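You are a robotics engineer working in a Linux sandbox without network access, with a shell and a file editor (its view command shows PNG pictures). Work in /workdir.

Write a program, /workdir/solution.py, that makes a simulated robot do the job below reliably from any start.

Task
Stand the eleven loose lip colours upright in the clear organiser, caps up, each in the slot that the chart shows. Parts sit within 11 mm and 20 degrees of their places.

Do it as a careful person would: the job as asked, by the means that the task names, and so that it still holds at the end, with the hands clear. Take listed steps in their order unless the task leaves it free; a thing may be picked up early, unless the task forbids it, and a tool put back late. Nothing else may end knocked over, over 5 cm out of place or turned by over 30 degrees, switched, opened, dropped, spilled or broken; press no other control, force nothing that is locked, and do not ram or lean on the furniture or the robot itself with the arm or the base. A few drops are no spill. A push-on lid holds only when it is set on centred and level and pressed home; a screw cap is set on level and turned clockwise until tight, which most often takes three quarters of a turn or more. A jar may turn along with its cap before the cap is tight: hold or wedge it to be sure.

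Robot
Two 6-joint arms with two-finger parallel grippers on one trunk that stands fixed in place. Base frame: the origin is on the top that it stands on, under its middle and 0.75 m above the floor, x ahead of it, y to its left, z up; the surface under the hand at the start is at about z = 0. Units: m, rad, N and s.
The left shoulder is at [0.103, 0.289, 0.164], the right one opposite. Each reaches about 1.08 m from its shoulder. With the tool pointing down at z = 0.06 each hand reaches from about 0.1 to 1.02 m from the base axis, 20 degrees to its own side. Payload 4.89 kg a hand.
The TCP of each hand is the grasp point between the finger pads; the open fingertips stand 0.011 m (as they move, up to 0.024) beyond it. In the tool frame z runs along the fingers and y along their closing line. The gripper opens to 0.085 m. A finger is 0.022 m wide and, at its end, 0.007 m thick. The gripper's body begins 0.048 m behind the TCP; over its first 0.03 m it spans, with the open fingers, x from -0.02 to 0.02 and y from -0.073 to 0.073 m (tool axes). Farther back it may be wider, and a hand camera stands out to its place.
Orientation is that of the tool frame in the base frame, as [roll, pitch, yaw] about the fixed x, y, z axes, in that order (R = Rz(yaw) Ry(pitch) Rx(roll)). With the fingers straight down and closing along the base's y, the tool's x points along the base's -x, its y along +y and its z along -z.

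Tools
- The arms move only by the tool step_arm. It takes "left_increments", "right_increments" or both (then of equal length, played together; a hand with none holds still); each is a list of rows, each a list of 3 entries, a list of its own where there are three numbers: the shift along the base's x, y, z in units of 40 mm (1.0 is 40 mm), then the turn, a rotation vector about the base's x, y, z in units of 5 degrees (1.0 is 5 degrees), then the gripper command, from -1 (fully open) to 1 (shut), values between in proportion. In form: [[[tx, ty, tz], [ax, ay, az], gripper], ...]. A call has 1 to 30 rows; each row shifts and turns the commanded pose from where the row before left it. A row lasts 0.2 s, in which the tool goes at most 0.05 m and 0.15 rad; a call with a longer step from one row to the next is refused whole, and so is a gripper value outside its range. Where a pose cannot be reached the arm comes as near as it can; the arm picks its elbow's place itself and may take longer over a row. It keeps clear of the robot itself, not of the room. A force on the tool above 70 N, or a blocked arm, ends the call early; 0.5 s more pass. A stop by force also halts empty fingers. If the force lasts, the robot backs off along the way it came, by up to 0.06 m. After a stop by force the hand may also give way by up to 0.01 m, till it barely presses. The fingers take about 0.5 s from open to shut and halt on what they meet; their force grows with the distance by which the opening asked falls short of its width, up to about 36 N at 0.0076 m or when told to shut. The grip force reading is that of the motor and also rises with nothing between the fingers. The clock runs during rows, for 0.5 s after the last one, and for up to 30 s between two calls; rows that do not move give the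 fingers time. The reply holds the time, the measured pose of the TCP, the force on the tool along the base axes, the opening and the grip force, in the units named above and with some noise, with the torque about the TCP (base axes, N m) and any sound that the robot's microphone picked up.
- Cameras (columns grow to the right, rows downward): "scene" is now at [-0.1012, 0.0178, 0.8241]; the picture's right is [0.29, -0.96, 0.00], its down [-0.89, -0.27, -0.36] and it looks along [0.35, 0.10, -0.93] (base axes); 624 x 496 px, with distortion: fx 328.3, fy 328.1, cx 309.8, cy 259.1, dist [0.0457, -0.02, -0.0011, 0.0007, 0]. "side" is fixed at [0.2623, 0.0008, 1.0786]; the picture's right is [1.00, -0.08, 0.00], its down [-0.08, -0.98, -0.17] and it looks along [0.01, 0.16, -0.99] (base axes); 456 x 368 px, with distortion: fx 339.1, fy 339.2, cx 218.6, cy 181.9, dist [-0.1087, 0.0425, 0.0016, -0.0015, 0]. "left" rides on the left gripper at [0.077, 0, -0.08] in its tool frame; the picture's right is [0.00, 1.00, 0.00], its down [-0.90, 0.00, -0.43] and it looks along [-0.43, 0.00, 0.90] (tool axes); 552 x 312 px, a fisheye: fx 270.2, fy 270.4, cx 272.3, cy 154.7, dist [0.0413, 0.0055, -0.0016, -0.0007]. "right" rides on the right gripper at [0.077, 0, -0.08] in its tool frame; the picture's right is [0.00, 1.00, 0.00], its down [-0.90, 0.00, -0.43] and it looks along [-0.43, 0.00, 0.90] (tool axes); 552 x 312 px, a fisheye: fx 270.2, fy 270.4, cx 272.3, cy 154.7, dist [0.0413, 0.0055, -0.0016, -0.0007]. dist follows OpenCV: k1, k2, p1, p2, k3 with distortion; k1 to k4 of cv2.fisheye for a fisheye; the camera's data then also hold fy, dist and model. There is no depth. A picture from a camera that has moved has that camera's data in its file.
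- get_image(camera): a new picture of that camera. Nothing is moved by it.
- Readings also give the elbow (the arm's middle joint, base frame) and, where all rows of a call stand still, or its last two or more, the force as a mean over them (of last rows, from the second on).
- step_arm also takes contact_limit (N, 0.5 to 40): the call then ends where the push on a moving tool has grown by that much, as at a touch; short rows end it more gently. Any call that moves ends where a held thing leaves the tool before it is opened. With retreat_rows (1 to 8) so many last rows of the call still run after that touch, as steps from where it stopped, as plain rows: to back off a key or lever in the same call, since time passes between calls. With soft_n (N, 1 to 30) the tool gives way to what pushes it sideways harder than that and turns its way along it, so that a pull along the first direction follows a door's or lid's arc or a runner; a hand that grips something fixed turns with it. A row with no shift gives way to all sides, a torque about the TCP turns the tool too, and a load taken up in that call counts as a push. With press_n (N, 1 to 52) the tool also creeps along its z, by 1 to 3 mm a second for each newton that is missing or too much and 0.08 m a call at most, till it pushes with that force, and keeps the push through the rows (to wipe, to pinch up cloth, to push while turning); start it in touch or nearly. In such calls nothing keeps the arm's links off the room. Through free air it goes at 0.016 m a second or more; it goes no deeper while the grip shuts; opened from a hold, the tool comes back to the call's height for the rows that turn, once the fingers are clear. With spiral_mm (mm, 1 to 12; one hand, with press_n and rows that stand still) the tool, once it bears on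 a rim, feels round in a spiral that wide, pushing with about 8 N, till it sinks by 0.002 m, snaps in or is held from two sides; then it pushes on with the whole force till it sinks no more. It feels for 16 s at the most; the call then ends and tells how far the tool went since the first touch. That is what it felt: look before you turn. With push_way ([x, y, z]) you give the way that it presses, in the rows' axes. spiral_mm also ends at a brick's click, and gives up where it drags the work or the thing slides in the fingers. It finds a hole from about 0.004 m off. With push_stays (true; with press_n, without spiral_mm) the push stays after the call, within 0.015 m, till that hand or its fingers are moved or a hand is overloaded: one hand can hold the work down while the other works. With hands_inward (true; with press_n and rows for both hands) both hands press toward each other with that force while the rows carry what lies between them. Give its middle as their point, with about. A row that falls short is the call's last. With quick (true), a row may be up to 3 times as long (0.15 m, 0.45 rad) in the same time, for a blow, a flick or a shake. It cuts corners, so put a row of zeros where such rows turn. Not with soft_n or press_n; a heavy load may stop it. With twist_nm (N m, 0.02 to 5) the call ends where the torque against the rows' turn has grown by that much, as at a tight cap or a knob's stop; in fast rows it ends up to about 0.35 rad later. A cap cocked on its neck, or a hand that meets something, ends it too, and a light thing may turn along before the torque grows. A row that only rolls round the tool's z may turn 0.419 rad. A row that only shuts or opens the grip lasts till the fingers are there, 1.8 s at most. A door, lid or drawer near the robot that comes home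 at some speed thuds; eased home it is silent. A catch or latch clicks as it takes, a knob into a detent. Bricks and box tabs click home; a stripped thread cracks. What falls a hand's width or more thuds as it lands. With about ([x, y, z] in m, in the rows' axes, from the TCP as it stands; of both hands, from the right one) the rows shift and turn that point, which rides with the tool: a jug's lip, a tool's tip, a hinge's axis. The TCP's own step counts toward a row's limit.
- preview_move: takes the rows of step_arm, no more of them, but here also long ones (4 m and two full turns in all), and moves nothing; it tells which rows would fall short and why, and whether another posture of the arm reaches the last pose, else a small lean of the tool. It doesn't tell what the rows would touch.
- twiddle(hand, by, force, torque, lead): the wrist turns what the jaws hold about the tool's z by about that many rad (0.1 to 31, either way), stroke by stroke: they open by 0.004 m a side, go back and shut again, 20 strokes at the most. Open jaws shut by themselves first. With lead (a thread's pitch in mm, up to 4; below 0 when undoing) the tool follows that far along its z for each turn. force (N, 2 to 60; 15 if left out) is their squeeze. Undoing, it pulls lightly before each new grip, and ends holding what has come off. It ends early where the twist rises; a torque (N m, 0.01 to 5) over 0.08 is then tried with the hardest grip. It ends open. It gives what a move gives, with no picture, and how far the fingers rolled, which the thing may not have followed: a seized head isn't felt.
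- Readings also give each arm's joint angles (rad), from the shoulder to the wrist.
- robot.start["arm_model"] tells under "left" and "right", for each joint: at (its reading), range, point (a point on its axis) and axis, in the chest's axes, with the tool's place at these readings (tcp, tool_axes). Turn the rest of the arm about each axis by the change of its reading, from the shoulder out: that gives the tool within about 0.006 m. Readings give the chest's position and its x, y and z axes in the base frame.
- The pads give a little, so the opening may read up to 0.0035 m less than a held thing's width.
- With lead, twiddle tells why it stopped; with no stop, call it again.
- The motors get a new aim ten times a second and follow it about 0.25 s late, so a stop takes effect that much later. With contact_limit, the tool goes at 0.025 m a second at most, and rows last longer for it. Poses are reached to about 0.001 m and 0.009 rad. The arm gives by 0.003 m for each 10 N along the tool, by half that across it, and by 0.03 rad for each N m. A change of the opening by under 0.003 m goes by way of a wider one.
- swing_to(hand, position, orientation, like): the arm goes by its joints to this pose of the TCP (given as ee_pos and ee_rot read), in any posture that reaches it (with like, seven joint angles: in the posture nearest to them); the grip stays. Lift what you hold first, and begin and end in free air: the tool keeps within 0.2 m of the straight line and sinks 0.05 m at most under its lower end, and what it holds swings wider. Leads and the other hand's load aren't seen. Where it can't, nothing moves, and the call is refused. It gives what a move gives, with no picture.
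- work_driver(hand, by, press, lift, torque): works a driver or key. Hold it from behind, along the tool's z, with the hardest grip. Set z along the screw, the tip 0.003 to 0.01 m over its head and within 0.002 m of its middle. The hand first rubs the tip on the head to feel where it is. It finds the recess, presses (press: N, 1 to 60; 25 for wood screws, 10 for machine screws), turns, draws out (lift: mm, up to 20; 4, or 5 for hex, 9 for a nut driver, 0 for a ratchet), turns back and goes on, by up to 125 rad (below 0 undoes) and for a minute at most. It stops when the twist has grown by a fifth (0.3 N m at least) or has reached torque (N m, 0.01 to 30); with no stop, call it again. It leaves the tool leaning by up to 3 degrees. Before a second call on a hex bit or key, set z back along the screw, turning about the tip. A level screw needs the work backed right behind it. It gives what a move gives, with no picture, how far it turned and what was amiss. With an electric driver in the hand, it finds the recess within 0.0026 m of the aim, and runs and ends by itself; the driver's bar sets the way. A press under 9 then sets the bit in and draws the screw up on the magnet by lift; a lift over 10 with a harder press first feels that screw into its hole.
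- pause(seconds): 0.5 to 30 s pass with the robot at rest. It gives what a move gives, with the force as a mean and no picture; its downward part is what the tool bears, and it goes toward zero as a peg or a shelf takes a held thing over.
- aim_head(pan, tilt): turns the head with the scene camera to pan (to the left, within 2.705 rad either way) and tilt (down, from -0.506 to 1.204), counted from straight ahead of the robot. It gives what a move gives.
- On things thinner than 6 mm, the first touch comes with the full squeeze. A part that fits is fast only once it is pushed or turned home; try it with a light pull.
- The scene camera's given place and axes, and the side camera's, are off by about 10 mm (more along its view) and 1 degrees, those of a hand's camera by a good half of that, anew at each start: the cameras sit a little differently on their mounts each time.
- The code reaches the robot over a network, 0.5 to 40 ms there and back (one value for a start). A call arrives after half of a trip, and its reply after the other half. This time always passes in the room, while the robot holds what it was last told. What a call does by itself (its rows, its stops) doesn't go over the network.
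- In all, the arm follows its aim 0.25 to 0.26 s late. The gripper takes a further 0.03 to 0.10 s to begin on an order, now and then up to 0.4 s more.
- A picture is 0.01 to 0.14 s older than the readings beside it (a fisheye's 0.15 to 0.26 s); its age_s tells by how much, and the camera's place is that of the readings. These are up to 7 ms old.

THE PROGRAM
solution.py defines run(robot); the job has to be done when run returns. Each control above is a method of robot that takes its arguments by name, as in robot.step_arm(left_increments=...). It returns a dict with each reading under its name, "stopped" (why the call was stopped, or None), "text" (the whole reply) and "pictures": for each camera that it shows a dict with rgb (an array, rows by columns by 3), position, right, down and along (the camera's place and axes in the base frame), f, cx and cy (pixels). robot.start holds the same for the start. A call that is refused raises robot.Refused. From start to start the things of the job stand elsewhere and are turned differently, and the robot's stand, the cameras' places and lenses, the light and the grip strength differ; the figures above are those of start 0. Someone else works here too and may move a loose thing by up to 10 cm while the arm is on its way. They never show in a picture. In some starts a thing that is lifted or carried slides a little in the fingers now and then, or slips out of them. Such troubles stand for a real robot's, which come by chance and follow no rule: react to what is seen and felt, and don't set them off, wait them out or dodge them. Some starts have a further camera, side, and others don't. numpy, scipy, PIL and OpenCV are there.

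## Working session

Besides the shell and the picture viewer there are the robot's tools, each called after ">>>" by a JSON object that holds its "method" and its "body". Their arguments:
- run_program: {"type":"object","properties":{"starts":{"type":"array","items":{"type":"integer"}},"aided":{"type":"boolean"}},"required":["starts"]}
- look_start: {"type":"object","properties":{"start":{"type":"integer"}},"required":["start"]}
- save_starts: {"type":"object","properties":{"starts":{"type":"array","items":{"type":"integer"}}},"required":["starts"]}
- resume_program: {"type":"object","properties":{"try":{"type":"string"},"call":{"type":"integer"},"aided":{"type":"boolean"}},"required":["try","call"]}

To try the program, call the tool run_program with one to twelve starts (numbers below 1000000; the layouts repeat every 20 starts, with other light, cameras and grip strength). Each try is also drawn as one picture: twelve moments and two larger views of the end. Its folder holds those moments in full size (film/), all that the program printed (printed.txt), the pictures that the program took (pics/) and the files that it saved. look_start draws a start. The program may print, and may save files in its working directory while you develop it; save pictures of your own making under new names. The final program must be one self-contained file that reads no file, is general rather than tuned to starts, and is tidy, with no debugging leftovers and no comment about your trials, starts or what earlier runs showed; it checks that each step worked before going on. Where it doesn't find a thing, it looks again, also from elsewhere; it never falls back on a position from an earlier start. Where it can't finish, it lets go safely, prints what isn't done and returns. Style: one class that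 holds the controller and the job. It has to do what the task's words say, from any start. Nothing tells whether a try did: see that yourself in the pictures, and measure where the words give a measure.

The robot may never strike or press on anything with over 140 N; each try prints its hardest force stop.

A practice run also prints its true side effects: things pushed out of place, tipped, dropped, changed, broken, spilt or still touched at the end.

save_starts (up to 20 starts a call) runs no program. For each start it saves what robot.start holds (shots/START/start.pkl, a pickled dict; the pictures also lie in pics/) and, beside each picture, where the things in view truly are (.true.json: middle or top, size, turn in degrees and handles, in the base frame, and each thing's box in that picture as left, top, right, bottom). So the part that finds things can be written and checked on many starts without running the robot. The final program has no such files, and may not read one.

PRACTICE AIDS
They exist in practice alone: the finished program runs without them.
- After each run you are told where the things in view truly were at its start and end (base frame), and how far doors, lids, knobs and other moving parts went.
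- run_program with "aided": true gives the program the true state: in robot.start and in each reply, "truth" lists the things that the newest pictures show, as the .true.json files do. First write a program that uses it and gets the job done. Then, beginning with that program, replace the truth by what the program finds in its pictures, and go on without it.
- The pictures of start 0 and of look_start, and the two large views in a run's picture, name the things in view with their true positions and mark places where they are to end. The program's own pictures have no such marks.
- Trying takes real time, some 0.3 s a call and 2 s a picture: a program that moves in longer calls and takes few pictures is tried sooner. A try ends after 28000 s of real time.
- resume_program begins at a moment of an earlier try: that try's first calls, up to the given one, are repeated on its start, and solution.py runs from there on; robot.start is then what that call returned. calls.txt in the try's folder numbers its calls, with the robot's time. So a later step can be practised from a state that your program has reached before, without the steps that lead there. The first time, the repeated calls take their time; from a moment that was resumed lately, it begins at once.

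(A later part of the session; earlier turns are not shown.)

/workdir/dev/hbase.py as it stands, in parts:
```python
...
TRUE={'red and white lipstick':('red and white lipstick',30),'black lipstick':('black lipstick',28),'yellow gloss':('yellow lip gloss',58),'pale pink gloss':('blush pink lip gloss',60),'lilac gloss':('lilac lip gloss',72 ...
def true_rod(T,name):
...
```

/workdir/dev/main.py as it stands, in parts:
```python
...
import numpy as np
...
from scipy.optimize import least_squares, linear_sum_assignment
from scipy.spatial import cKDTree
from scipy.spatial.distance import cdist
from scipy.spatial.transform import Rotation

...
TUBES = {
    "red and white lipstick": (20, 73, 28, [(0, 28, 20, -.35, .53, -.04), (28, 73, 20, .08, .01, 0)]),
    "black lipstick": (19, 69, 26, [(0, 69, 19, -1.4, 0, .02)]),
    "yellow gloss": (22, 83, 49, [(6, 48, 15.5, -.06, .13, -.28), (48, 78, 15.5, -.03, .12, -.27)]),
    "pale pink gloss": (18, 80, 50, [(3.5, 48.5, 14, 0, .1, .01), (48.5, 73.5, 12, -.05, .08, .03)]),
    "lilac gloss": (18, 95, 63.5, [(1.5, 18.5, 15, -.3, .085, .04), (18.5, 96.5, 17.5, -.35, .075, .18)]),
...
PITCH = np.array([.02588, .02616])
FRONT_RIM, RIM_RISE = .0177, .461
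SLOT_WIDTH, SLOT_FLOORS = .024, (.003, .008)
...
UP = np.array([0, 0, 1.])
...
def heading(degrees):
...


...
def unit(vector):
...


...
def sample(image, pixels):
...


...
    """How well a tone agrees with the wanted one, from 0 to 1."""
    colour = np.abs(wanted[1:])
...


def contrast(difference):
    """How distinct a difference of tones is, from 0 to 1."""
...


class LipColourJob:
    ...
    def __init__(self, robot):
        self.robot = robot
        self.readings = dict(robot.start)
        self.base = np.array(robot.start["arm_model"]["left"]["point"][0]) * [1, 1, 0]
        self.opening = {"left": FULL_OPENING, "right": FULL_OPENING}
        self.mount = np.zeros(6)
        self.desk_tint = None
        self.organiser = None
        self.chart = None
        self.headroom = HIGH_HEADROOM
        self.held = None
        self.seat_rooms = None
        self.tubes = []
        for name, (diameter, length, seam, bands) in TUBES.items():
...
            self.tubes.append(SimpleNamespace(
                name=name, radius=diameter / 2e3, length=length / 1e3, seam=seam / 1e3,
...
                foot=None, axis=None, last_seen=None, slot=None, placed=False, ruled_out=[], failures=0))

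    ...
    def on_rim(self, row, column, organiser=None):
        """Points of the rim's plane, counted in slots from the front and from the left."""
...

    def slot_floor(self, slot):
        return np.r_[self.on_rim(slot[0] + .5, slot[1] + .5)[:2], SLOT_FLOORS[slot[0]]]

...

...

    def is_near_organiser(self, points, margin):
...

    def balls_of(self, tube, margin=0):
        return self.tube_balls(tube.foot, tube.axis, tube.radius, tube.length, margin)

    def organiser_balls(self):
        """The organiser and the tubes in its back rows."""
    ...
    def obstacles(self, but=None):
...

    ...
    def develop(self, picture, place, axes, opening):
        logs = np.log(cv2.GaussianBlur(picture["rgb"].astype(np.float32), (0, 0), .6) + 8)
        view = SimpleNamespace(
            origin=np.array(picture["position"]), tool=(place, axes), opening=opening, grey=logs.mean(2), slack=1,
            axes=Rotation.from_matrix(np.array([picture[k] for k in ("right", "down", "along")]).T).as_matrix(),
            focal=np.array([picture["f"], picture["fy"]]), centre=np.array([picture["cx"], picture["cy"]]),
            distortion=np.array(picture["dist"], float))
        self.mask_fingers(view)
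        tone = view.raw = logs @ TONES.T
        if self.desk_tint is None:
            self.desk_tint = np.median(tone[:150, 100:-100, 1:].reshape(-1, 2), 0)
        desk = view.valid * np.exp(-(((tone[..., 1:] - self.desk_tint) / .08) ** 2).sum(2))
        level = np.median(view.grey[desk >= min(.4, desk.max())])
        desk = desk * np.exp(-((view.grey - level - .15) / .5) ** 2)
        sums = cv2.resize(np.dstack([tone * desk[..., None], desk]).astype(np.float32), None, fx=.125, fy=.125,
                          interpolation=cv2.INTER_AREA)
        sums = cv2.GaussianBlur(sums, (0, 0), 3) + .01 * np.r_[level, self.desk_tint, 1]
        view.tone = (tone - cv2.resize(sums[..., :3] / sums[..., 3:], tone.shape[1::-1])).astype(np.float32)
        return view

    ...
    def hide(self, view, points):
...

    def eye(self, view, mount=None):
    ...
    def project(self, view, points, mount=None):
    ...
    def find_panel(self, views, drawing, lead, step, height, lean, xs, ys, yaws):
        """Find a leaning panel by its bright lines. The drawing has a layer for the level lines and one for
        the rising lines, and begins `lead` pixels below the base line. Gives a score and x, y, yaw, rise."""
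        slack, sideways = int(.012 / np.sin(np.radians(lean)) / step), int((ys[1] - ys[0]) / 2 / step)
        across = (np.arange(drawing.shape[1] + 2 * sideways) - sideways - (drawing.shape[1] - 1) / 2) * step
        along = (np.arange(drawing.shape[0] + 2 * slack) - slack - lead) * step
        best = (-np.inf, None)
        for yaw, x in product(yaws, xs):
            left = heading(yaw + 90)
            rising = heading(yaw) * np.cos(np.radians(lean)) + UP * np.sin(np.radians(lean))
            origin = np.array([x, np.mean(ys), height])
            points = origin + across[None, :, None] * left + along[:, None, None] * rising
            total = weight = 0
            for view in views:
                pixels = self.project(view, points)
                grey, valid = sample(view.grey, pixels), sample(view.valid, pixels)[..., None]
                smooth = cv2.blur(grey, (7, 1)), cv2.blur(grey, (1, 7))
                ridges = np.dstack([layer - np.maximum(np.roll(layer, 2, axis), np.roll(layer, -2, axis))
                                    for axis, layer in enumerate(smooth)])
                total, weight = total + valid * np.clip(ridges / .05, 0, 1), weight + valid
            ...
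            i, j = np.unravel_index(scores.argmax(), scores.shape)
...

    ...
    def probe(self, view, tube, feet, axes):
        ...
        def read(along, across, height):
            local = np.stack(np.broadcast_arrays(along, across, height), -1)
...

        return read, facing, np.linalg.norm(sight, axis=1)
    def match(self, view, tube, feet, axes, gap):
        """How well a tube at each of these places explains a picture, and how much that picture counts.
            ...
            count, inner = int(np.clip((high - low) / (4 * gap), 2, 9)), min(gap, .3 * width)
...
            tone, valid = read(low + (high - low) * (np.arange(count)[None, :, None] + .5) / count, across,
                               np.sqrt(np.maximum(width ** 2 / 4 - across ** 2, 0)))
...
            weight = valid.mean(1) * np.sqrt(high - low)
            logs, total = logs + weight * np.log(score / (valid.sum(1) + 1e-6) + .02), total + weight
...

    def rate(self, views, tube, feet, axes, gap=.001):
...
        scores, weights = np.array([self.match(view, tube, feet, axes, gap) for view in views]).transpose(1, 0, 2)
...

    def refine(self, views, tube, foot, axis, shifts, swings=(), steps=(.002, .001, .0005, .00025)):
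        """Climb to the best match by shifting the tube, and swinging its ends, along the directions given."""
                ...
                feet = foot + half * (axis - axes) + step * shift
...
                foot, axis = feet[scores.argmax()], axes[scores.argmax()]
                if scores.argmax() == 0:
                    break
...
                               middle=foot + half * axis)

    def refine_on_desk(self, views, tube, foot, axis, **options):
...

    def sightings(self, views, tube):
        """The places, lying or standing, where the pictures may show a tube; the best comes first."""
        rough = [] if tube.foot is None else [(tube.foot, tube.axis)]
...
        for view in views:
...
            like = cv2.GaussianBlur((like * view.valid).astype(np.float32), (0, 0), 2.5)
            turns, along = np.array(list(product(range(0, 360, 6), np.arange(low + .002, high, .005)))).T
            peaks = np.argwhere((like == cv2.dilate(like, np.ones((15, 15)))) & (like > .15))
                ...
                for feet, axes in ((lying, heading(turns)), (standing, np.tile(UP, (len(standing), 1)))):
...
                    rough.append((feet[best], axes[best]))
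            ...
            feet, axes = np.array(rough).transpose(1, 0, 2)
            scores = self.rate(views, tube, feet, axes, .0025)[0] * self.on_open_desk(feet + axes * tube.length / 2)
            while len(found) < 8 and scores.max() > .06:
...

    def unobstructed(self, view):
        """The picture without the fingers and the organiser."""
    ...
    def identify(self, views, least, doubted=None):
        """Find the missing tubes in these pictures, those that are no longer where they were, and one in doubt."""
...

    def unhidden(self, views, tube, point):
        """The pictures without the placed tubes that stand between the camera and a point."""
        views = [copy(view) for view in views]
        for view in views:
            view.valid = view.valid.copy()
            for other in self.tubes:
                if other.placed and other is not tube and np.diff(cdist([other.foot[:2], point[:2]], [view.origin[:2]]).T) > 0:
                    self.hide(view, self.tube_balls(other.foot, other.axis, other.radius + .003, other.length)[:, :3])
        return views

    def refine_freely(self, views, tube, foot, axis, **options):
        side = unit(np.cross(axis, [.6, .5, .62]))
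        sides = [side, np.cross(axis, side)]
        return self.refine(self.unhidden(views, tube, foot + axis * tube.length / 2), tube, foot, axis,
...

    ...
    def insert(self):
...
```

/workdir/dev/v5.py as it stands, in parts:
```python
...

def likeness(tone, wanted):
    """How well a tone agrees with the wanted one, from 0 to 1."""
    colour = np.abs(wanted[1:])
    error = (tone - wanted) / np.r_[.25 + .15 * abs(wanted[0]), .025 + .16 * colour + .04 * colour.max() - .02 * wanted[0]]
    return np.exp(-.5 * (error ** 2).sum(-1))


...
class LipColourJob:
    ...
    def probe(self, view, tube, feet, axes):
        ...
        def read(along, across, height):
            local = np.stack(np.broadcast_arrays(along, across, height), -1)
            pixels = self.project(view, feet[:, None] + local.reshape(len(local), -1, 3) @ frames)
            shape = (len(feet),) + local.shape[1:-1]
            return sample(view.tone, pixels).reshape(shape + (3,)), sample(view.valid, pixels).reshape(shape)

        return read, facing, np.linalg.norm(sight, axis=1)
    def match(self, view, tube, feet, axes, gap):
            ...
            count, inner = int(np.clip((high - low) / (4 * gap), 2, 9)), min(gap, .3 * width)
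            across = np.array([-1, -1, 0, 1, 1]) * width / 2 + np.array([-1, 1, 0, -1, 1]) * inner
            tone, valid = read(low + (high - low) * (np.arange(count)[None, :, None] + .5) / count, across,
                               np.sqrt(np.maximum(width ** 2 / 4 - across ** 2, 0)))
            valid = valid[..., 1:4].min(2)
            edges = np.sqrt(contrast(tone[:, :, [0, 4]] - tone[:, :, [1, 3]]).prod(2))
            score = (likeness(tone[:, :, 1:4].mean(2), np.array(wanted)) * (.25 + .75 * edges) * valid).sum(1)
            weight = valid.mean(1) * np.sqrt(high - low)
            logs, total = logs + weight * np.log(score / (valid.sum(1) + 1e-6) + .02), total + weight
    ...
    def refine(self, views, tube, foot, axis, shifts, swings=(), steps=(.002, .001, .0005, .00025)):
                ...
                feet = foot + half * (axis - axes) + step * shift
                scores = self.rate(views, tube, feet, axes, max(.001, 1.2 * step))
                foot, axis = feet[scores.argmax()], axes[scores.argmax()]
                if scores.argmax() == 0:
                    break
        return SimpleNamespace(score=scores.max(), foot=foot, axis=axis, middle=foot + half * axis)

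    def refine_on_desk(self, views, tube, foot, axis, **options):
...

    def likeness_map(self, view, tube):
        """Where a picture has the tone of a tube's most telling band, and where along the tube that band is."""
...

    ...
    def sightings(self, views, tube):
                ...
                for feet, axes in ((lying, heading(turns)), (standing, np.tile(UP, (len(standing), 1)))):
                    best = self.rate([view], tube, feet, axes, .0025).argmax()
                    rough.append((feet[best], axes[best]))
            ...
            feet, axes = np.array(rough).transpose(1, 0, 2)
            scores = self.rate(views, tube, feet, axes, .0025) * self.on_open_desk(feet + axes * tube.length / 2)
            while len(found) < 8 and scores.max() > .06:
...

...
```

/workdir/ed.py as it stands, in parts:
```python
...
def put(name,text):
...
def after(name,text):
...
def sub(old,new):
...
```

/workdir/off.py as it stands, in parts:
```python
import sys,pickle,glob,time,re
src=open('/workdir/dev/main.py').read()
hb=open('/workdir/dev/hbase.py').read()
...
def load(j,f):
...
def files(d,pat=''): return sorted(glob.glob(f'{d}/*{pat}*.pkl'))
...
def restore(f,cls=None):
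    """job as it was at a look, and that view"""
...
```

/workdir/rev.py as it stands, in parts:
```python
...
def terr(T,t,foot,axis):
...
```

View /workdir/tmp/s.png

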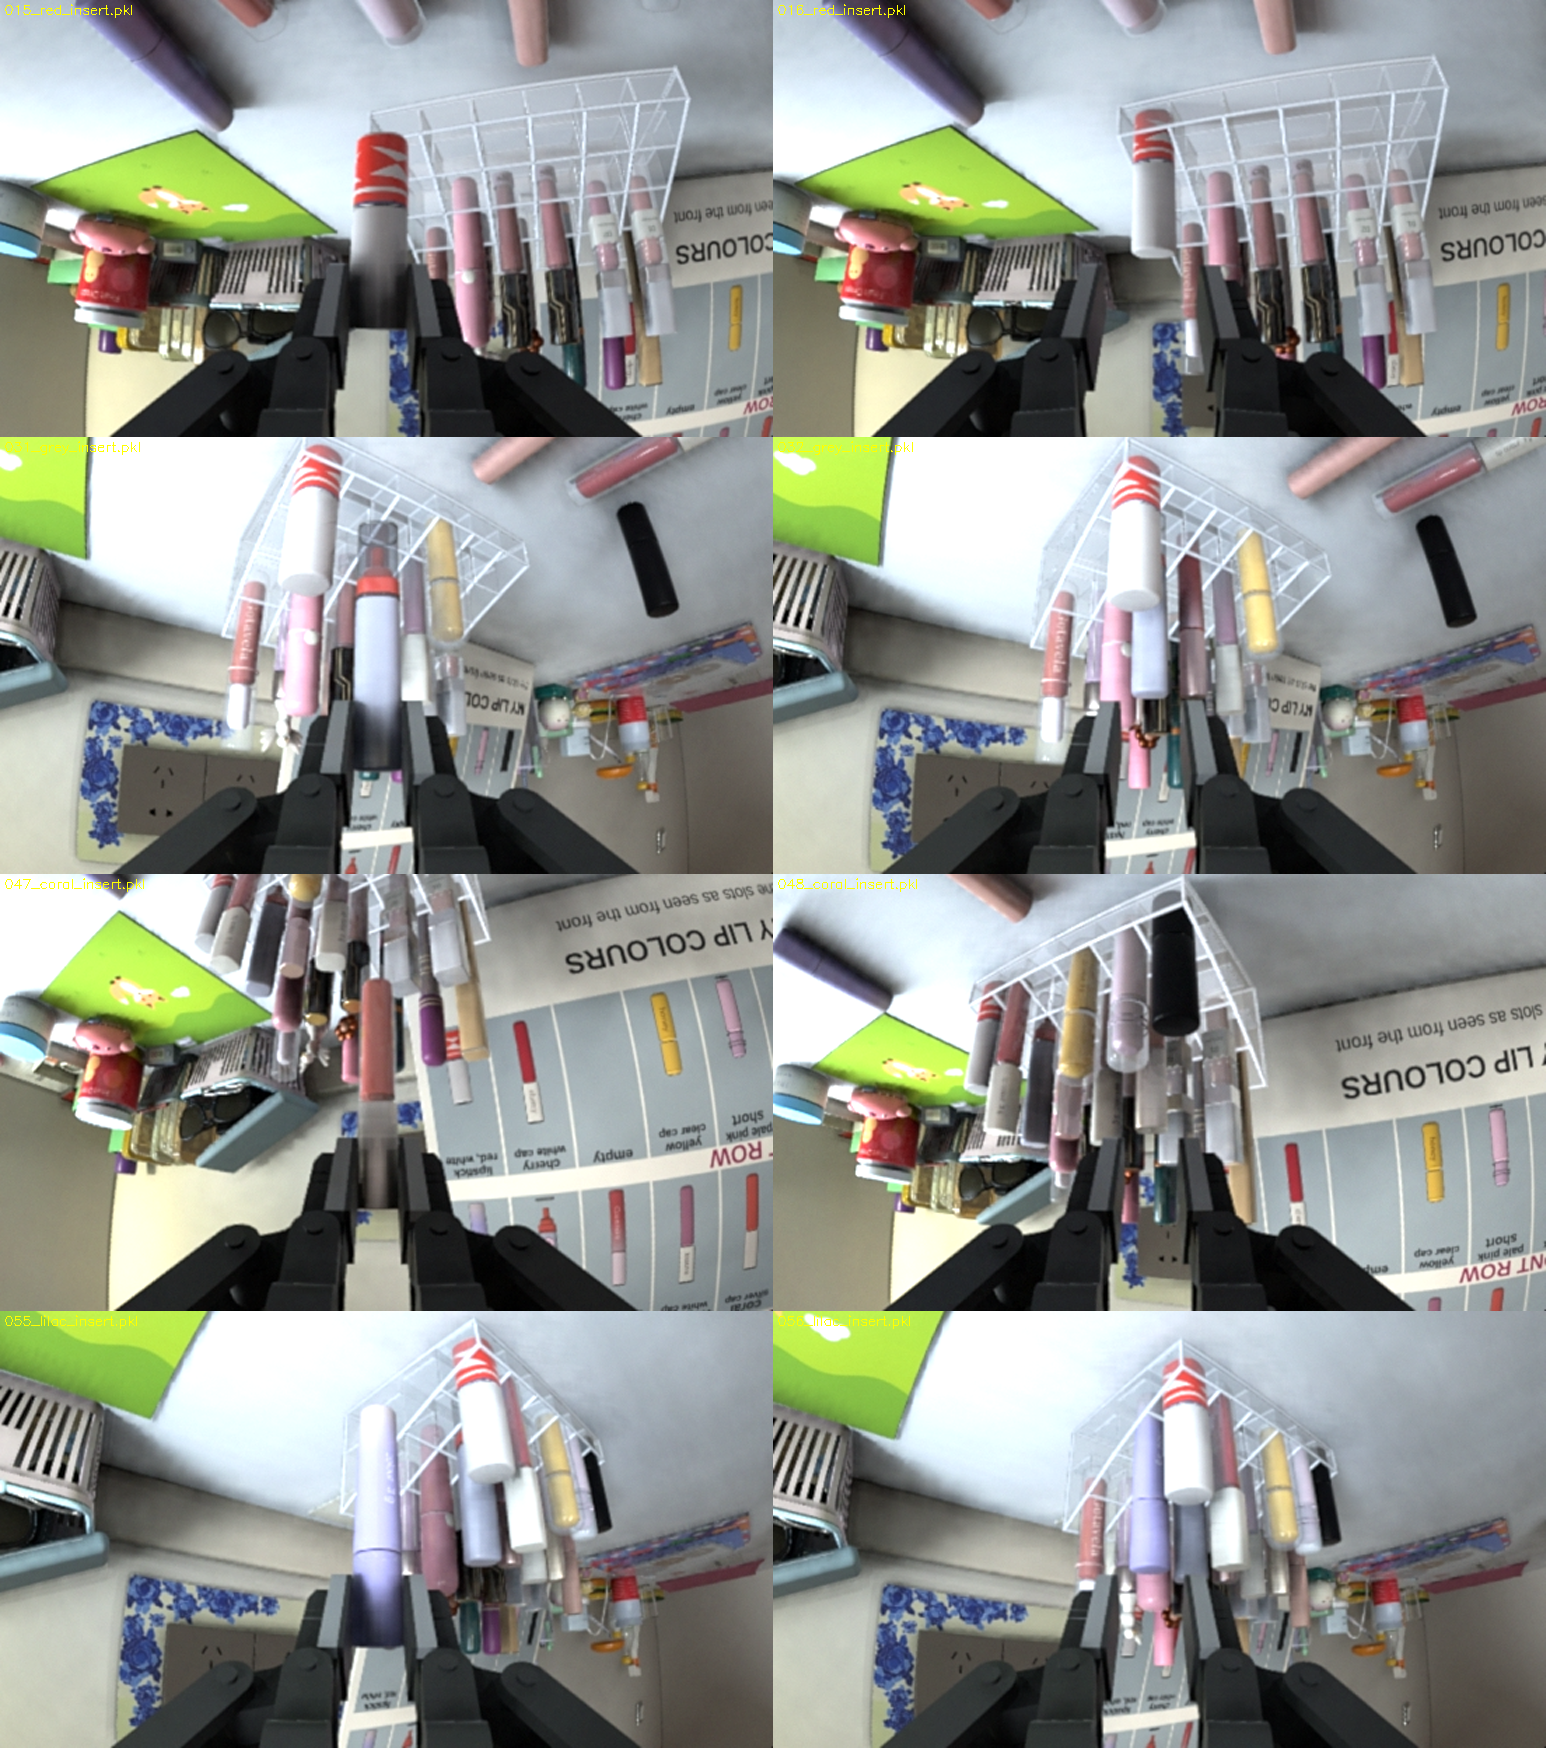

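```bash
cd /workdir && cp dev/main.py dev/v5.py && cat > tmp/e.py <<'E'
from ed import *
sub('from scipy.ndimage import map_coordinates\n','from scipy.ndimage import map_coordinates, maximum_filter\n')
sub('from scipy.spatial.distance import cdist\n','from scipy.spatial import cKDTree\nfrom scipy.spatial.distance import cdist\n')
sub('''def likeness(tone, wanted):
    """How well a tone agrees with the wanted one, from 0 to 1."""
    colour = np.abs(wanted[1:])
    error = (tone - wanted) / np.r_[.25 + .15 * abs(wanted[0]), .025 + .16 * colour + .04 * colour.max() - .02 * wanted[0]]
    return np.exp(-.5 * (error ** 2).sum(-1))
''','''def likeness(tone, wanted, slack):
    """How well a tone agrees with the wanted one, from 0 to 1."""
    colour = np.abs(wanted[1:])
    spread = np.r_[.25 + .15 * abs(wanted[0]), .025 + .16 * colour + .04 * colour.max() - .02 * wanted[0]]
    return np.exp(-.5 * (((tone - wanted) / (slack * spread)) ** 2).sum(-1))
''')
sub('''tool=(place, axes), opening=opening, grey=logs.mean(2),''','''tool=(place, axes), opening=opening, grey=logs.mean(2), slack=1,''')
sub('''            pixels = self.project(view, feet[:, None] + local.reshape(len(local), -1, 3) @ frames)
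            shape = (len(feet),) + local.shape[1:-1]
            return sample(view.tone, pixels).reshape(shape + (3,)), sample(view.valid, pixels).reshape(shape)
''','''            points = feet[:, None] + local.reshape(len(local), -1, 3) @ frames
            pixels, shape = self.project(view, points), (len(feet),) + local.shape[1:-1]
            valid = sample(view.valid, pixels) * ~self.is_behind_walls(points)
            return sample(view.tone, pixels).reshape(shape + (3,)), valid.reshape(shape)
''')
sub('''            across = np.array([-1, -1, 0, 1, 1]) * width / 2 + np.array([-1, 1, 0, -1, 1]) * inner
''','''            across = np.array([-1, -1, -.56, 0, .56, 1, 1]) * width / 2 + np.array([-1, 1, 0, 0, 0, -1, 1]) * inner
''')
sub('''            valid = valid[..., 1:4].min(2)
            edges = np.sqrt(contrast(tone[:, :, [0, 4]] - tone[:, :, [1, 3]]).prod(2))
            score = (likeness(tone[:, :, 1:4].mean(2), np.array(wanted)) * (.25 + .75 * edges) * valid).sum(1)
''','''            valid = valid[..., 1:-1].min(2)
            edges = np.sqrt(contrast(tone[:, :, [0, -1]] - tone[:, :, [1, -2]]).prod(2))
            like = likeness(tone[:, :, 2:-2].mean(2), np.array(wanted), view.slack)
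            score = (like * (.25 + .75 * edges) * valid).sum(1)
''')
put('rate','''
    def rate(self, views, tube, feet, axes, gap=.001):
        """How well a tube at each of these places explains the pictures, and how much they show of it."""
        scores, weights = np.array([self.match(view, tube, feet, axes, gap) for view in views]).transpose(1, 0, 2)
        return (scores * weights).sum(0) / np.maximum(weights.sum(0), .3), weights.sum(0)
''')
sub('''                scores = self.rate(views, tube, feet, axes, max(.001, 1.2 * step))
''','''                scores, shown = self.rate(views, tube, feet, axes, max(.001, 1.2 * step))
''')
sub('''        return SimpleNamespace(score=scores.max(), foot=foot, axis=axis, middle=foot + half * axis)
''','''        return SimpleNamespace(score=scores.max(), shown=shown[scores.argmax()], foot=foot, axis=axis,
                               middle=foot + half * axis)
''')
sub("best = self.rate([view], tube, feet, axes, .0025).argmax()","best = self.rate([view], tube, feet, axes, .0025)[0].argmax()")
sub("scores = self.rate(views, tube, feet, axes, .0025) * self.on_open_desk","scores = self.rate(views, tube, feet, axes, .0025)[0] * self.on_open_desk")
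put('likeness_map','')
sub('''        for view in views:
            like, low, high = self.likeness_map(view, tube)
''','''        low, high, _, *key = tube.bands[tube.key_band]
        for view in views:
            like = np.max([likeness(view.tone, key * np.array([1, rich, rich]), 1) for rich in (1, 1.4)], 0)
            like = cv2.GaussianBlur((like * view.valid).astype(np.float32), (0, 0), 2.5)
''')
sub('''            self.tubes.append(SimpleNamespace(
                name=name, radius=diameter / 2e3, length=length / 1e3, seam=seam / 1e3,
                bands=np.array(bands) / [1e3, 1e3, 1e3, 1, 1, 1],
''','''            bands = np.array(bands) / [1e3, 1e3, 1e3, 1, 1, 1]
            self.tubes.append(SimpleNamespace(
                name=name, radius=diameter / 2e3, length=length / 1e3, seam=seam / 1e3,
                bands=bands, key_band=np.hypot(bands[:, 4], bands[:, 5]).argmax(),
''')
after('slot_floor','''
    def rim_grid(self, points):
        """The row and the column over which points lie."""
        across = heading(self.organiser[2] + np.array([0, -90])).T / PITCH
        return np.moveaxis((points - self.on_rim(0, 0)) @ across, -1, 0)

    def is_behind_walls(self, points):
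        row, column = self.rim_grid(points)
        return (abs(row - 2) < 2) & (abs(column - 3) < 3) & (points[..., 2] < FRONT_RIM + RIM_RISE * PITCH[0] * (row - .3))

    def is_near_organiser(self, points, margin):
        row, column = self.rim_grid(np.array(points))
        return (np.maximum((abs(row - 2) - 2) * PITCH[0], (abs(column - 3) - 3) * PITCH[1]) < margin).any()
''')
s=open(P).read(); a=s.rindex('    def is_near_organiser'); b=s.index('    def sightings'); open(P,'w').write(s[:a]+s[b:])
E
python tmp/e.py && cat t_sight.py t_hover.py
```

```text
from off import *
import sys
from multiprocessing import Pool
def one(f):
    j,v=restore(f); u=j.unobstructed(v); out=[]
    t=j.by.get(f.split('/')[-1].split('_')[1])
    if t is None or t.placed: return out
    r=true_rod(v.T,t.name)
    if r is None: return out
    t.foot=None
    w=j.match(u,t,r[0][None],r[1][None],.001)[1][0]
    if w<.3: return out
    S=j.sightings([u],t); mid=r[0]+r[1]*t.length/2
    ok=[s.score for s in S if np.linalg.norm(s.middle-mid)<.008]; bad=[s.score for s in S if np.linalg.norm(s.middle-mid)>=.008]
    return [(f[-40:],t.name,max(ok,default=0),max(bad,default=0))]
if __name__=='__main__':
    F=[f for d in sys.argv[1:] for f in files(d,'close_views')]
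    R=sum(Pool(2).map(one,F),[]); print(len(R))
    for r in sorted(R,key=lambda r:r[2]-r[3])[:8]: print(r[0],r[1],'%.2f %.2f'%r[2:])
from off import *
import off
np.set_printoptions(linewidth=250,precision=2,suppress=True)
data=[]
for d in GOOD:
    j=ready(d); F=files(d); T={}
    for f in F: T.update({t['name']:t for t in pickle.load(open(f,'rb'))['truth']})
    for t in j.tubes:
        V=[load(j,f) for f in files(d,'_'+t.name.split()[0]+'_')]
        if V: data.append((j,t,V,*true_rod(T,t.name)))
for off.KK,off.GG in ((1,.001),(1,.0006),(.4,.0006),(.2,.0006),(.3,.0009)):
  rng=np.random.default_rng(0); R={}; print(off.KK,off.GG)
  for j,t,V,foot,axis in data:
        f0=foot+rng.normal(0,.002,3); a0=axis if axis[2]>.5 else heading(bearing(axis)+rng.normal(0,2))
        s=j.refine_on_desk(V,t,f0,a0); e=(s.middle-foot-axis*t.length/2)*1e3
        if axis[2]>.5:
            f=unit(sum(unit((foot-j.eye(v)[0])*[1,1,0]) for v in V)); R.setdefault(t.name,[]).append([s.score,e@f,e@np.cross(UP,f),0]); continue
        R.setdefault(t.name,[]).append([s.score,e@axis,e@np.cross(UP,axis),(bearing(s.axis)-bearing(axis)+180)%360-180])
  for n,X in R.items():
    X=np.array(X)
    if n[:3] in('red','bla','ros','pal','lil','yel'): print('  %-7s'%n.split()[0],'score %.2f-%.2f'%(X[:,0].min(),X[:,0].max()),'mean',X[:,1:4].mean(0),'sd',X[:,1:4].std(0))
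```

```bash
cd /workdir && sed -i "s#src=open('/workdir/dev/main.py').read()#import os\nsrc=open(os.environ.get('SRC','/workdir/dev/main.py')).read()#" off.py && cat > t_reg.py <<'E'
"""regression of the ordinary path: close views (scores, errors) and the first survey"""
from off import *
from multiprocessing import Pool
def close(f):
    j,v=restore(f); u=j.unobstructed(v)
    t=j.by.get(f.split('/')[-1].split('_')[1])
    if t is None or t.placed: return []
    r=true_rod(v.T,t.name)
    if r is None or r[1][2]>.5 or j.match(u,t,r[0][None],r[1][None],.001)[1][0]<.3: return []
    t.foot=None; S=j.sightings([u],t); mid=r[0]+r[1]*t.length/2
    ok=[s for s in S if np.linalg.norm(s.middle-mid)<.008 and s.axis@r[1]>.9]; bad=[s.score for s in S if np.linalg.norm(s.middle-mid)>=.03]
    if not ok: return [(t.name,0,max(bad,default=0),9,9)]
    s=j.refine_on_desk([v],t,ok[0].foot,ok[0].axis); e=(s.middle-mid)*1e3
    return [(t.name,ok[0].score,max(bad,default=0),e@r[1],e@np.cross(UP,r[1]))]
def survey(d):
    F=files(d); F=F[:next(k for k,f in enumerate(F) if 'close_views' in f)]
    j,_=restore(files(d,'close_views')[0]); T={}
    for t in j.tubes: t.foot=None
    V=[load(j,f) for f in F if 'take_stock' in f or f==[g for g in F if 'locate_org' in g][0]]
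    for f in F: T.update({t['name']:t for t in pickle.load(open(f,'rb'))['truth']})
    j.identify(V,.25); out=[]
    for t in j.tubes:
        r=true_rod(T,t.name)
        if t.foot is None: out.append(t.name+' missing')
        elif np.linalg.norm(t.foot+t.axis*t.length/2-r[0]-r[1]*t.length/2)>.012: out.append(t.name+' wrong')
    return d[-11:],out
if __name__=='__main__':
    Ds=sorted(glob.glob('/workdir/runs/021_*'))
    F=[f for d in Ds for f in files(d,'close_views')]
    with Pool(2) as p:
        R=sum(p.map(close,F),[])
        for n in TUBES:
            a=np.array([r[1:] for r in R if r[0]==n])
            if len(a): print('%-7s'%n[:6],len(a),'true %.2f %.2f false %.2f %.2f'%(a[:,0].min(),np.median(a[:,0]),np.median(a[:,1]),a[:,1].max()),'along %.1f+-%.1f side %.1f'%(a[:,2].mean(),a[:,2].std(),np.abs(a[:,3]).max()))
        print([r for r in p.map(survey,Ds+sorted(glob.glob('/workdir/runs/022_*'))) if r[1]])
E
export OMP_NUM_THREADS=1 OPENBLAS_NUM_THREADS=1; (time SRC=dev/v5.py python t_reg.py) 2>&1 | head -16; python t_reg.py
```

```text
yellow  33 true 0.58 0.66 false 0.38 0.59 along -0.7+-0.9 side 2.3
pale p  21 true 0.41 0.56 false 0.45 0.58 along -1.1+-1.2 side 1.2
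lilac   24 true 0.38 0.47 false 0.13 0.28 along -0.6+-0.8 side 1.2
grey g  20 true 0.52 0.58 false 0.18 0.23 along -0.1+-1.0 side 1.0
rose g  27 true 0.52 0.59 false 0.18 0.27 along -0.4+-0.9 side 1.5
mauve   20 true 0.58 0.70 false 0.22 0.35 along -0.9+-1.0 side 1.4
coral   22 true 0.49 0.59 false 0.14 0.33 along -0.4+-1.0 side 1.9
nude g  20 true 0.62 0.73 false 0.30 0.40 along -0.4+-1.0 side 1.3
cherry  20 true 0.52 0.66 false 0.20 0.38 along -0.9+-0.9 side 1.1
[]

real	3m33.021s
user	6m35.576s
sys	0m16.224s
yellow  33 true 0.41 0.48 false 0.36 0.52 along -0.7+-0.9 side 6.2
pale p  21 true 0.47 0.52 false 0.40 0.57 along -1.1+-1.3 side 2.4
lilac   24 true 0.30 0.44 false 0.14 0.26 along -0.7+-0.8 side 3.5
grey g  20 true 0.52 0.56 false 0.18 0.22 along -0.2+-0.7 side 2.3
rose g  27 true 0.43 0.54 false 0.14 0.28 along -0.3+-0.8 side 2.1
mauve   20 true 0.57 0.67 false 0.23 0.36 along -0.7+-1.0 side 1.5
coral   22 true 0.44 0.51 false 0.13 0.40 along -0.3+-1.1 side 3.6
nude g  20 true 0.60 0.68 false 0.39 0.50 along -0.4+-1.0 side 1.6
cherry  20 true 0.50 0.69 false 0.21 0.32 along -0.8+-0.8 side 1.0
[]
```

```bash
cd /workdir && cat > tmp/e.py <<'E'
from ed import *
sub('''            across = np.array([-1, -1, -.56, 0, .56, 1, 1]) * width / 2 + np.array([-1, 1, 0, 0, 0, -1, 1]) * inner
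''','''            across = np.array([-1, -1, 0, 1, 1]) * width / 2 + np.array([-1, 1, 0, -1, 1]) * inner
''')
sub('''            valid = valid[..., 1:-1].min(2)
            edges = np.sqrt(contrast(tone[:, :, [0, -1]] - tone[:, :, [1, -2]]).prod(2))
            like = likeness(tone[:, :, 2:-2].mean(2), np.array(wanted), view.slack)
''','''            valid = valid[..., 1:4].min(2)
            edges = np.sqrt(contrast(tone[:, :, [0, 4]] - tone[:, :, [1, 3]]).prod(2))
            like = likeness(tone[:, :, 1:4].mean(2), np.array(wanted), view.slack)
''')
put('unhidden','''
    def unhidden(self, views, tube, point):
        """The pictures without the placed tubes that stand between the camera and a point."""
        views = [copy(view) for view in views]
        for view in views:
            view.valid = view.valid.copy()
            for other in self.tubes:
                if other.placed and other is not tube:
                    own, theirs = np.linalg.norm(([point, other.foot] - view.origin)[:, :2], axis=1)
                    if theirs < own:
                        self.hide(view, self.balls_of(other)[:, :3])
        return views
''')
put('refine_freely','''
    def refine_freely(self, views, tube, foot, axis):
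        """The best match near a place. Its score is marked down where the pictures show little of it."""
        side = unit(np.cross(axis, [.6, .5, .62]))
        sides = [side, np.cross(axis, side)]
        seen = self.refine(self.unhidden(views, tube, foot + axis * tube.length / 2), tube, foot, axis,
                           [axis] + sides, sides, steps=(.002, .001))
        seen.score *= seen.shown / (seen.shown + .4)
        return seen

    @staticmethod
    def lowest_point(tube, feet, axes):
        rise = axes[..., 2]
        return feet[..., 2] + np.minimum(rise * tube.length, 0) - tube.radius * np.sqrt(np.maximum(1 - rise ** 2, 0))

    def can_rest(self, tube, feet, axes, slack):
        """Whether a tube could be at these places: borne by something, and not inside anything."""
        balls = np.vstack([self.organiser_balls()] + [self.balls_of(other) for other in self.tubes
                                                      if other is not tube and other.foot is not None])
        spine = feet[:, None] + axes[:, None] * np.linspace(tube.radius, tube.length - tube.radius, 12)[:, None]
        apart, nearest = cKDTree(balls[:, :3]).query(spine)
        touching = (apart - balls[nearest, 3]).min(1) < tube.radius + slack
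        low = self.lowest_point(tube, feet, axes)
        return ((apart.min(1) > tube.radius - slack) & (low > -slack) & (touching | (low < SLOT_FLOORS[1] + slack))
                & (self.rim_grid(spine)[0].max(1) < 5))

    def colour_volume(self, views, band, grid):
        """How well the pictures, taken together, show the tone of a band at each point of a grid."""
        total, count = np.log(.1), 1
        for view in views:
            like = cv2.GaussianBlur(likeness(view.tone, band[3:], view.slack).astype(np.float32), (0, 0), 2.5)
            pixels = self.project(view, grid.reshape(len(grid), -1, 3))
            valid = sample(view.valid, pixels)
            total, count = total + valid * np.log(sample(like, pixels) + .05), count + valid
        return (total / count).reshape(grid.shape[:3])

    def places_by_colour(self, views, tube):
        """Places round the organiser, pointing any way, at which a tube's bands would have their tones."""
        step, corner = .003, np.r_[self.organiser[:2] + [-.1, -.17], 0]
        grid = corner + step * np.moveaxis(np.mgrid[:76, :114, :40], 0, -1)
        volumes = [self.colour_volume(views, band, grid) for band in tube.bands]
        key = volumes[tube.key_band]
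        peaks = key == maximum_filter(key, 3)
        peaks = grid[peaks][np.argsort(-key[peaks])[:600]]
        balls = self.obstacles(but=tube)
        peaks = peaks[(cdist(peaks, balls[:, :3]) > balls[:, 3]).all(1)][:120]
        rise = np.linspace(1, -1, 500)[:, None]
        axes = heading(137.508 * np.arange(500)) * np.sqrt(1 - rise ** 2) + rise * UP
        along = np.arange(tube.bands[tube.key_band, 0] + .003, tube.bands[tube.key_band, 1], .006)
        feet = (peaks[:, None, None] - along[:, None, None] * axes).reshape(-1, 3)
        axes = np.resize(axes, feet.shape)
        scores = -9. * (self.lowest_point(tube, feet, axes) < -.005)
        for volume, (low, high, *_) in zip(volumes, tube.bands):
            spine = feet[:, None] + axes[:, None] * np.linspace(low + .002, high - .002, 6)[:, None]
            scores += np.sqrt(high - low) * map_coordinates(volume, ((spine - corner) / step).T, order=0, cval=-2).mean(0)
        best = np.argsort(-scores)[:15000]
        best = best[self.can_rest(tube, feet[best], axes[best], .005)][:3000]
        return feet[best], axes[best]

    def sightings_round_organiser(self, views, tube):
        """The places in, on or beside the organiser where the pictures may show a tube; the best comes first."""
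        feet, axes = self.places_by_colour(views, tube)
        rough = [] if tube.foot is None else [(tube.foot, tube.axis)]
        scores = self.rate(views, tube, feet, axes, .0025)[0] if len(feet) else np.zeros(1)
        while len(rough) < 8 and scores.max() > .03:
            foot, axis = feet[scores.argmax()], axes[scores.argmax()]
            rough.append((foot, axis))
            scores[(np.linalg.norm(feet - foot, axis=1) < .015) & (axes @ axis > .94)] = 0
        filled = [other.slot for other in self.tubes if other.placed and other is not tube]
        floors = np.array([self.slot_floor(slot) for slot in product(range(2), range(6)) if slot not in filled])
        scores = self.rate(views, tube, floors, 0 * floors + UP, .0025)[0]
        rough += [(foot, UP) for foot in [self.slot_floor(tube.slot), *floors[np.argsort(-scores)[:2]]]]
        found = [self.refine_freely(views, tube, *place) for place in rough]
        return sorted((seen for seen in found if self.can_rest(tube, seen.foot[None], seen.axis[None], .004)[0]),
                      key=lambda seen: -seen.score)
''')
E
python tmp/e.py && cat > tmp/fr.py <<'E'
from rev import *
D=pickle.load(open('/workdir/tmp/D.pk','rb'))
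PAR=dict(slack=1.5)
for a in sys.argv[1:]:
    if '=' in a: k,v=a.split('='); PAR[k]=float(v)
def setup(i,cls=None):
    k,fs=D[i]; j,v=restore(fs[0],cls); vs=[v]+[load(j,f) for f in fs[1:]]; T={}
    for v in vs: T.update(v.T); v.slack=PAR['slack']
    for t in j.tubes:
        t.last_seen=None
        x=T.get(TRUE[t.name][0])
        if t.foot is not None and not t.placed and x is not None and terr(T,t,t.foot,t.axis)[0]>10: t.foot=None
    return j,vs,T
E
cat > tmp/a7.py <<'E'
import sys; sys.path.insert(0,'tmp')
from fr import *
from multiprocessing import Pool
def one(c):
    i,n=c; j,vs,T=setup(i); t=j.tubes[n]; t.placed=False; t.foot=None; t0=time.time()
    S=j.sightings_round_organiser(vs,t); dt=time.time()-t0; x=T[TRUE[t.name][0]]
    def same(s):
        e=terr(T,t,s.foot,s.axis); f=terr(T,t,s.foot+s.axis*t.length,-s.axis)
        return e[0]<8 and abs(e[1])<12, f[0]<10 and abs(f[1])<12
    g=next((s for s in S if any(same(s))),None); b=next((s for s in S if not any(same(s)) and (g is None or np.linalg.norm(s.middle-g.middle)>.012 or abs(s.axis@g.axis)<.9)),None)
    far=max((s.score for s in S if np.linalg.norm(s.middle-x['centre'])>.06),default=0)
    e=next((terr(T,t,s.foot,s.axis) for s in S if same(s)[0]),(np.nan,np.nan))
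    return dict(c=c,S=S,dt=dt,name=t.name[:5],g=g.score if g else 0,b=b.score if b else 0,far=far,e=e,bt=b and (np.round((b.foot-np.r_[j.organiser[:2],0])*1e3),np.round(b.axis,1)))
if __name__=='__main__':
    C=pickle.load(open('tmp/cases.pk','rb'))
    with Pool(2) as p: R=p.map(one,C,1)
    pickle.dump(R,open('tmp/R.pk','wb'))
    f=lambda k:[(round(float(r[k]),2),r['c'][0],r['name']) for r in sorted(R,key=lambda r:r[k])]
    print('true',f('g')[:10],'median %.2f'%np.median([r['g'] for r in R])); print('far',f('far')[::-1][:8]); print('err',np.nanpercentile(np.abs([r['e'] for r in R]),[50,90,100],axis=0).round(1).T,'dt',np.mean([r['dt'] for r in R]))
    for r in R:
        if r['b']>.9*r['g']: print(r['c'][0],r['name'],'%.2f %.2f'%(r['g'],r['b']),r['bt'])
E
export OMP_NUM_THREADS=1 OPENBLAS_NUM_THREADS=1; timeout 570 python tmp/a7.py slack=1.6
```

```text
true [(0.0, 42, 'coral'), (0.29, 18, 'mauve'), (0.32, 10, 'coral'), (0.33, 31, 'rose '), (0.33, 32, 'rose '), (0.35, 42, 'yello'), (0.35, 4, 'coral'), (0.38, 48, 'pale '), (0.38, 34, 'lilac'), (0.38, 7, 'rose ')] median 0.46
far [(0.35, 48, 'pale '), (0.31, 38, 'pale '), (0.31, 18, 'mauve'), (0.29, 46, 'red a'), (0.29, 19, 'red a'), (0.29, 63, 'red a'), (0.28, 26, 'red a'), (0.28, 4, 'coral')]
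err [[ 1.5  2.6  3.5]
 [ 1.7  3.9 10.3]] dt 9.991175546020758
18 mauve 0.29 0.31 (array([ 57., -54.,  56.]), array([0.7, 0.2, 0.7]))
31 rose  0.33 0.35 (array([44., -7., 22.]), array([-0.2, -0.1,  1. ]))
32 rose  0.33 0.38 (array([ 39., -10.,  25.]), array([-0.2, -0.1,  1. ]))
36 red a 0.39 0.36 (array([-32., -69.,   9.]), array([-1. , -0. ,  0.1]))
42 coral 0.00 0.16 (array([40., 62., 45.]), array([0.1, 0.2, 1. ]))
48 pale  0.38 0.35 (array([ 51., -20.,  30.]), array([-0.3,  0. ,  1. ]))
```

```bash
cd /workdir && cat > tmp/c1.py <<'E'
import sys; sys.path.insert(0,'tmp')
from fr import *
from multiprocessing import Pool
def one(i):
    j,vs,T=setup(i); out=[]
    for t in j.tubes:
        x=T.get(TRUE[t.name][0]); floor=j.slot_floor(t.slot)
        own=x is not None and np.linalg.norm((np.array(x['centre'])-floor)[:2])<.016 and x['tilt']<40 and x['centre'][2]<.056
        if not own and not t.placed and (i%3): continue
        us=j.unhidden(vs,t,floor)
        up=j.refine(us,t,floor,UP,np.eye(3)[:2],steps=(.002,.001))
        axes=np.array([heading(w)*np.sin(l)+UP*np.cos(l) for w in np.arange(0,360,20.) for l in np.radians([14,22,30])])
        feet=floor+.012*(UP-axes)
        k=j.rate(us,t,feet,axes,.002)[0].argmax()
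        le=j.refine(us,t,feet[k],axes[k],np.eye(3)[:2],np.eye(3)[:2],steps=(.002,.001))
        out.append((i,t.name[:5],own,x['tilt'] if own else -1,up.score,up.shown,np.linalg.norm(up.foot-floor)*1e3,le.score,le.shown,np.degrees(np.arccos(le.axis[2])),np.linalg.norm(le.foot-floor)*1e3))
    return out
if __name__=='__main__':
    with Pool(2) as p: R=sum(p.map(one,range(len(D)),1),[])
    pickle.dump(R,open('tmp/C1.pk','wb'))
E
cat > tmp/c2.py <<'E'
import pickle,numpy as np
R=pickle.load(open('tmp/C1.pk','rb'))
for n in dict.fromkeys(r[1] for r in R):
    U=np.array([r[3:] for r in R if r[1]==n and r[2] and r[3]<5]); A=np.array([r[3:] for r in R if r[1]==n and not r[2]])
    print(n,len(U),'up',np.percentile(U[:,1],[0,10,50]).round(2),'shown',np.percentile(U[:,2],[0,50]).round(1),'off',U[:,3].max().round(),'| lean>15 ratio max %.2f'%max([0]+[u[4]/u[1] for u in U if u[6]>15]),'| absent',len(A),np.percentile(A[:,1],[50,90,100]).round(2))
seen=set()
for r in R:
    if r[2] and r[3]>=5 and (r[1],r[3]) not in seen: seen.add((r[1],r[3])); print(r[:2],np.round(r[3:],2).tolist())
E
export OMP_NUM_THREADS=1 OPENBLAS_NUM_THREADS=1; timeout 570 python tmp/c1.py slack=1.6; python tmp/c2.py
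```

```text
red a 49 up [0.28 0.31 0.43] shown [2.4 2.8] off 4.0 | lean>15 ratio max 0.80 | absent 10 [0.36 0.4  0.4 ]
black 57 up [0.59 0.62 0.69] shown [2.4 2.9] off 4.0 | lean>15 ratio max 0.00 | absent 6 [0.19 0.52 0.57]
yello 22 up [0.43 0.49 0.51] shown [3.6 4. ] off 2.0 | lean>15 ratio max 0.00 | absent 15 [0.04 0.06 0.42]
pale  30 up [0.34 0.4  0.43] shown [2.8 3.7] off 5.0 | lean>15 ratio max 1.04 | absent 12 [0.19 0.36 0.39]
lilac 7 up [0.44 0.47 0.51] shown [0.3 0.7] off 4.0 | lean>15 ratio max 0.00 | absent 21 [0.12 0.13 0.14]
grey  20 up [0.25 0.32 0.43] shown [0.3 0.6] off 8.0 | lean>15 ratio max 1.04 | absent 19 [0.13 0.17 0.34]
rose  55 up [0.17 0.34 0.41] shown [0.9 2.4] off 2.0 | lean>15 ratio max 1.25 | absent 5 [0.18 0.2  0.21]
mauve 55 up [0.11 0.3  0.45] shown [0.5 2.2] off 9.0 | lean>15 ratio max 1.42 | absent 6 [0.13 0.14 0.15]
coral 28 up [0.22 0.23 0.3 ] shown [0.8 1.5] off 3.0 | lean>15 ratio max 0.89 | absent 13 [0.13 0.2  0.27]
nude  21 up [0.46 0.48 0.52] shown [1.1 2. ] off 4.0 | lean>15 ratio max 0.92 | absent 18 [0.08 0.13 0.16]
cherr 20 up [0.42 0.44 0.47] shown [4.  4.8] off 2.0 | lean>15 ratio max 0.55 | absent 18 [0.12 0.17 0.3 ]
(4, 'coral') [14.0, 0.38, 1.86, 9.22, 0.41, 2.2, 17.84, 8.52]
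(15, 'mauve') [14.0, 0.44, 1.98, 10.82, 0.51, 2.08, 11.5, 1.69]
(18, 'mauve') [17.0, 0.27, 0.75, 2.24, 0.44, 0.76, 8.97, 4.85]
(29, 'pale ') [21.0, 0.43, 2.35, 15.23, 0.44, 2.99, 20.84, 3.3]
(30, 'pale ') [22.0, 0.3, 3.15, 6.08, 0.42, 2.71, 22.32, 5.74]
(31, 'rose ') [25.0, 0.39, 1.6, 1.41, 0.41, 1.72, 34.11, 16.11]
(33, 'rose ') [26.0, 0.33, 1.21, 3.61, 0.35, 0.92, 16.22, 7.79]
(36, 'cherr') [27.0, 0.31, 3.32, 22.8, 0.54, 3.71, 24.26, 3.34]
(42, 'yello') [18.0, 0.22, 5.11, 7.81, 0.38, 3.68, 20.42, 6.84]
(42, 'coral') [33.0, 0.19, 1.1, 5.1, 0.22, 0.3, 8.05, 7.62]
(44, 'coral') [36.0, 0.16, 0.59, 7.28, 0.24, 0.31, 31.85, 20.11]
(56, 'yello') [11.0, 0.54, 3.45, 4.47, 0.64, 3.62, 8.56, 1.76]
(58, 'yello') [10.0, 0.58, 2.82, 4.24, 0.62, 2.97, 6.27, 1.2]
```

```bash
cd /workdir && python - <<'E'
from ed import *
sub("weight = valid.mean(1) * np.sqrt(high - low)","weight = np.minimum(3 * valid.mean(1), 1) * np.sqrt(high - low)")
E
cat >> tmp/c2.py <<'E'
print('false alarms',[(r[:2],np.round(r[3:],2).tolist()) for r in R if r[2] and r[3]<5 and r[9]>16 and r[7]>1.15*r[4]])
print('absent',[(r[:2],round(float(r[4]),2)) for r in R if not r[2] and r[4]>.25])
print('low',[(r[:2],np.round(r[4:6],2).tolist()) for r in R if r[2] and r[3]<5 and r[4]<.2])
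E
export OMP_NUM_THREADS=1 OPENBLAS_NUM_THREADS=1; timeout 570 python tmp/c1.py slack=1.6; python tmp/c2.py
```

```text
red a 49 up [0.32 0.34 0.45] shown [2.4 2.8] off 4.0 | lean>15 ratio max 0.00 | absent 10 [0.35 0.4  0.4 ]
black 57 up [0.59 0.62 0.69] shown [2.4 2.9] off 4.0 | lean>15 ratio max 0.00 | absent 6 [0.19 0.52 0.57]
yello 22 up [0.42 0.48 0.51] shown [3.6 4. ] off 2.0 | lean>15 ratio max 0.00 | absent 15 [0.03 0.06 0.42]
pale  30 up [0.35 0.39 0.43] shown [2.8 3.7] off 4.0 | lean>15 ratio max 1.04 | absent 12 [0.19 0.36 0.37]
lilac 7 up [0.44 0.47 0.51] shown [0.3 0.7] off 4.0 | lean>15 ratio max 0.00 | absent 21 [0.12 0.13 0.14]
grey  20 up [0.24 0.31 0.42] shown [0.3 0.5] off 8.0 | lean>15 ratio max 1.19 | absent 19 [0.13 0.18 0.33]
rose  55 up [0.16 0.34 0.42] shown [0.9 2.4] off 3.0 | lean>15 ratio max 1.17 | absent 5 [0.17 0.18 0.18]
mauve 55 up [0.09 0.29 0.44] shown [0.5 2.3] off 9.0 | lean>15 ratio max 1.93 | absent 6 [0.12 0.13 0.14]
coral 28 up [0.2  0.22 0.28] shown [0.8 1.5] off 3.0 | lean>15 ratio max 0.99 | absent 13 [0.11 0.15 0.21]
nude  21 up [0.44 0.45 0.49] shown [1.1 2. ] off 4.0 | lean>15 ratio max 0.94 | absent 18 [0.1  0.15 0.16]
cherr 20 up [0.42 0.43 0.46] shown [4.  4.8] off 2.0 | lean>15 ratio max 0.53 | absent 18 [0.12 0.18 0.32]
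(4, 'coral') [14.0, 0.39, 1.86, 9.22, 0.41, 2.2, 17.88, 8.56]
(15, 'mauve') [14.0, 0.44, 1.98, 10.82, 0.51, 2.08, 11.48, 1.68]
(18, 'mauve') [17.0, 0.27, 0.75, 2.24, 0.43, 0.78, 19.15, 7.53]
(29, 'pale ') [21.0, 0.42, 2.35, 15.23, 0.44, 3.01, 23.44, 5.74]
(30, 'pale ') [22.0, 0.31, 2.85, 5.1, 0.43, 2.71, 22.32, 5.74]
(31, 'rose ') [25.0, 0.43, 1.58, 1.0, 0.43, 1.37, 24.1, 5.32]
(33, 'rose ') [26.0, 0.36, 1.21, 3.61, 0.38, 1.45, 22.4, 4.97]
(36, 'cherr') [27.0, 0.31, 3.33, 20.88, 0.55, 3.71, 24.26, 3.34]
(42, 'yello') [18.0, 0.21, 5.11, 7.81, 0.37, 3.68, 20.43, 6.85]
(42, 'coral') [33.0, 0.21, 0.86, 10.77, 0.24, 0.34, 9.78, 5.24]
(44, 'coral') [36.0, 0.12, 0.66, 8.06, 0.21, 0.32, 30.02, 16.21]
(56, 'yello') [11.0, 0.54, 3.45, 4.47, 0.64, 3.62, 8.56, 1.76]
(58, 'yello') [10.0, 0.58, 2.82, 4.24, 0.61, 2.48, 3.92, 4.84]
false alarms [((36, 'mauve'), [0.0, 0.16, 1.81, 2.0, 0.3, 0.31, 17.8, 13.01]), ((43, 'grey '), [0.0, 0.31, 0.52, 4.47, 0.37, 0.44, 19.75, 2.58]), ((45, 'mauve'), [0.0, 0.09, 1.33, 8.54, 0.14, 0.96, 29.63, 5.17]), ((49, 'rose '), [0.0, 0.34, 0.95, 0.0, 0.4, 0.79, 17.96, 4.75])]
absent [((3, 'grey '), 0.33), ((6, 'red a'), 0.4), ((6, 'pale '), 0.3), ((7, 'red a'), 0.4), ((9, 'red a'), 0.36), ((12, 'red a'), 0.35), ((15, 'red a'), 0.35), ((18, 'red a'), 0.36), ((18, 'cherr'), 0.32), ((21, 'black'), 0.57), ((24, 'pale '), 0.26), ((27, 'pale '), 0.37), ((30, 'red a'), 0.38), ((33, 'red a'), 0.35), ((39, 'black'), 0.48), ((42, 'black'), 0.31), ((45, 'yello'), 0.42), ((57, 'pale '), 0.37)]
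low [((36, 'mauve'), [0.16, 1.81]), ((36, 'coral'), [0.2, 1.91]), ((43, 'mauve'), [0.19, 2.8]), ((45, 'rose '), [0.16, 1.79]), ((45, 'mauve'), [0.09, 1.33])]
```

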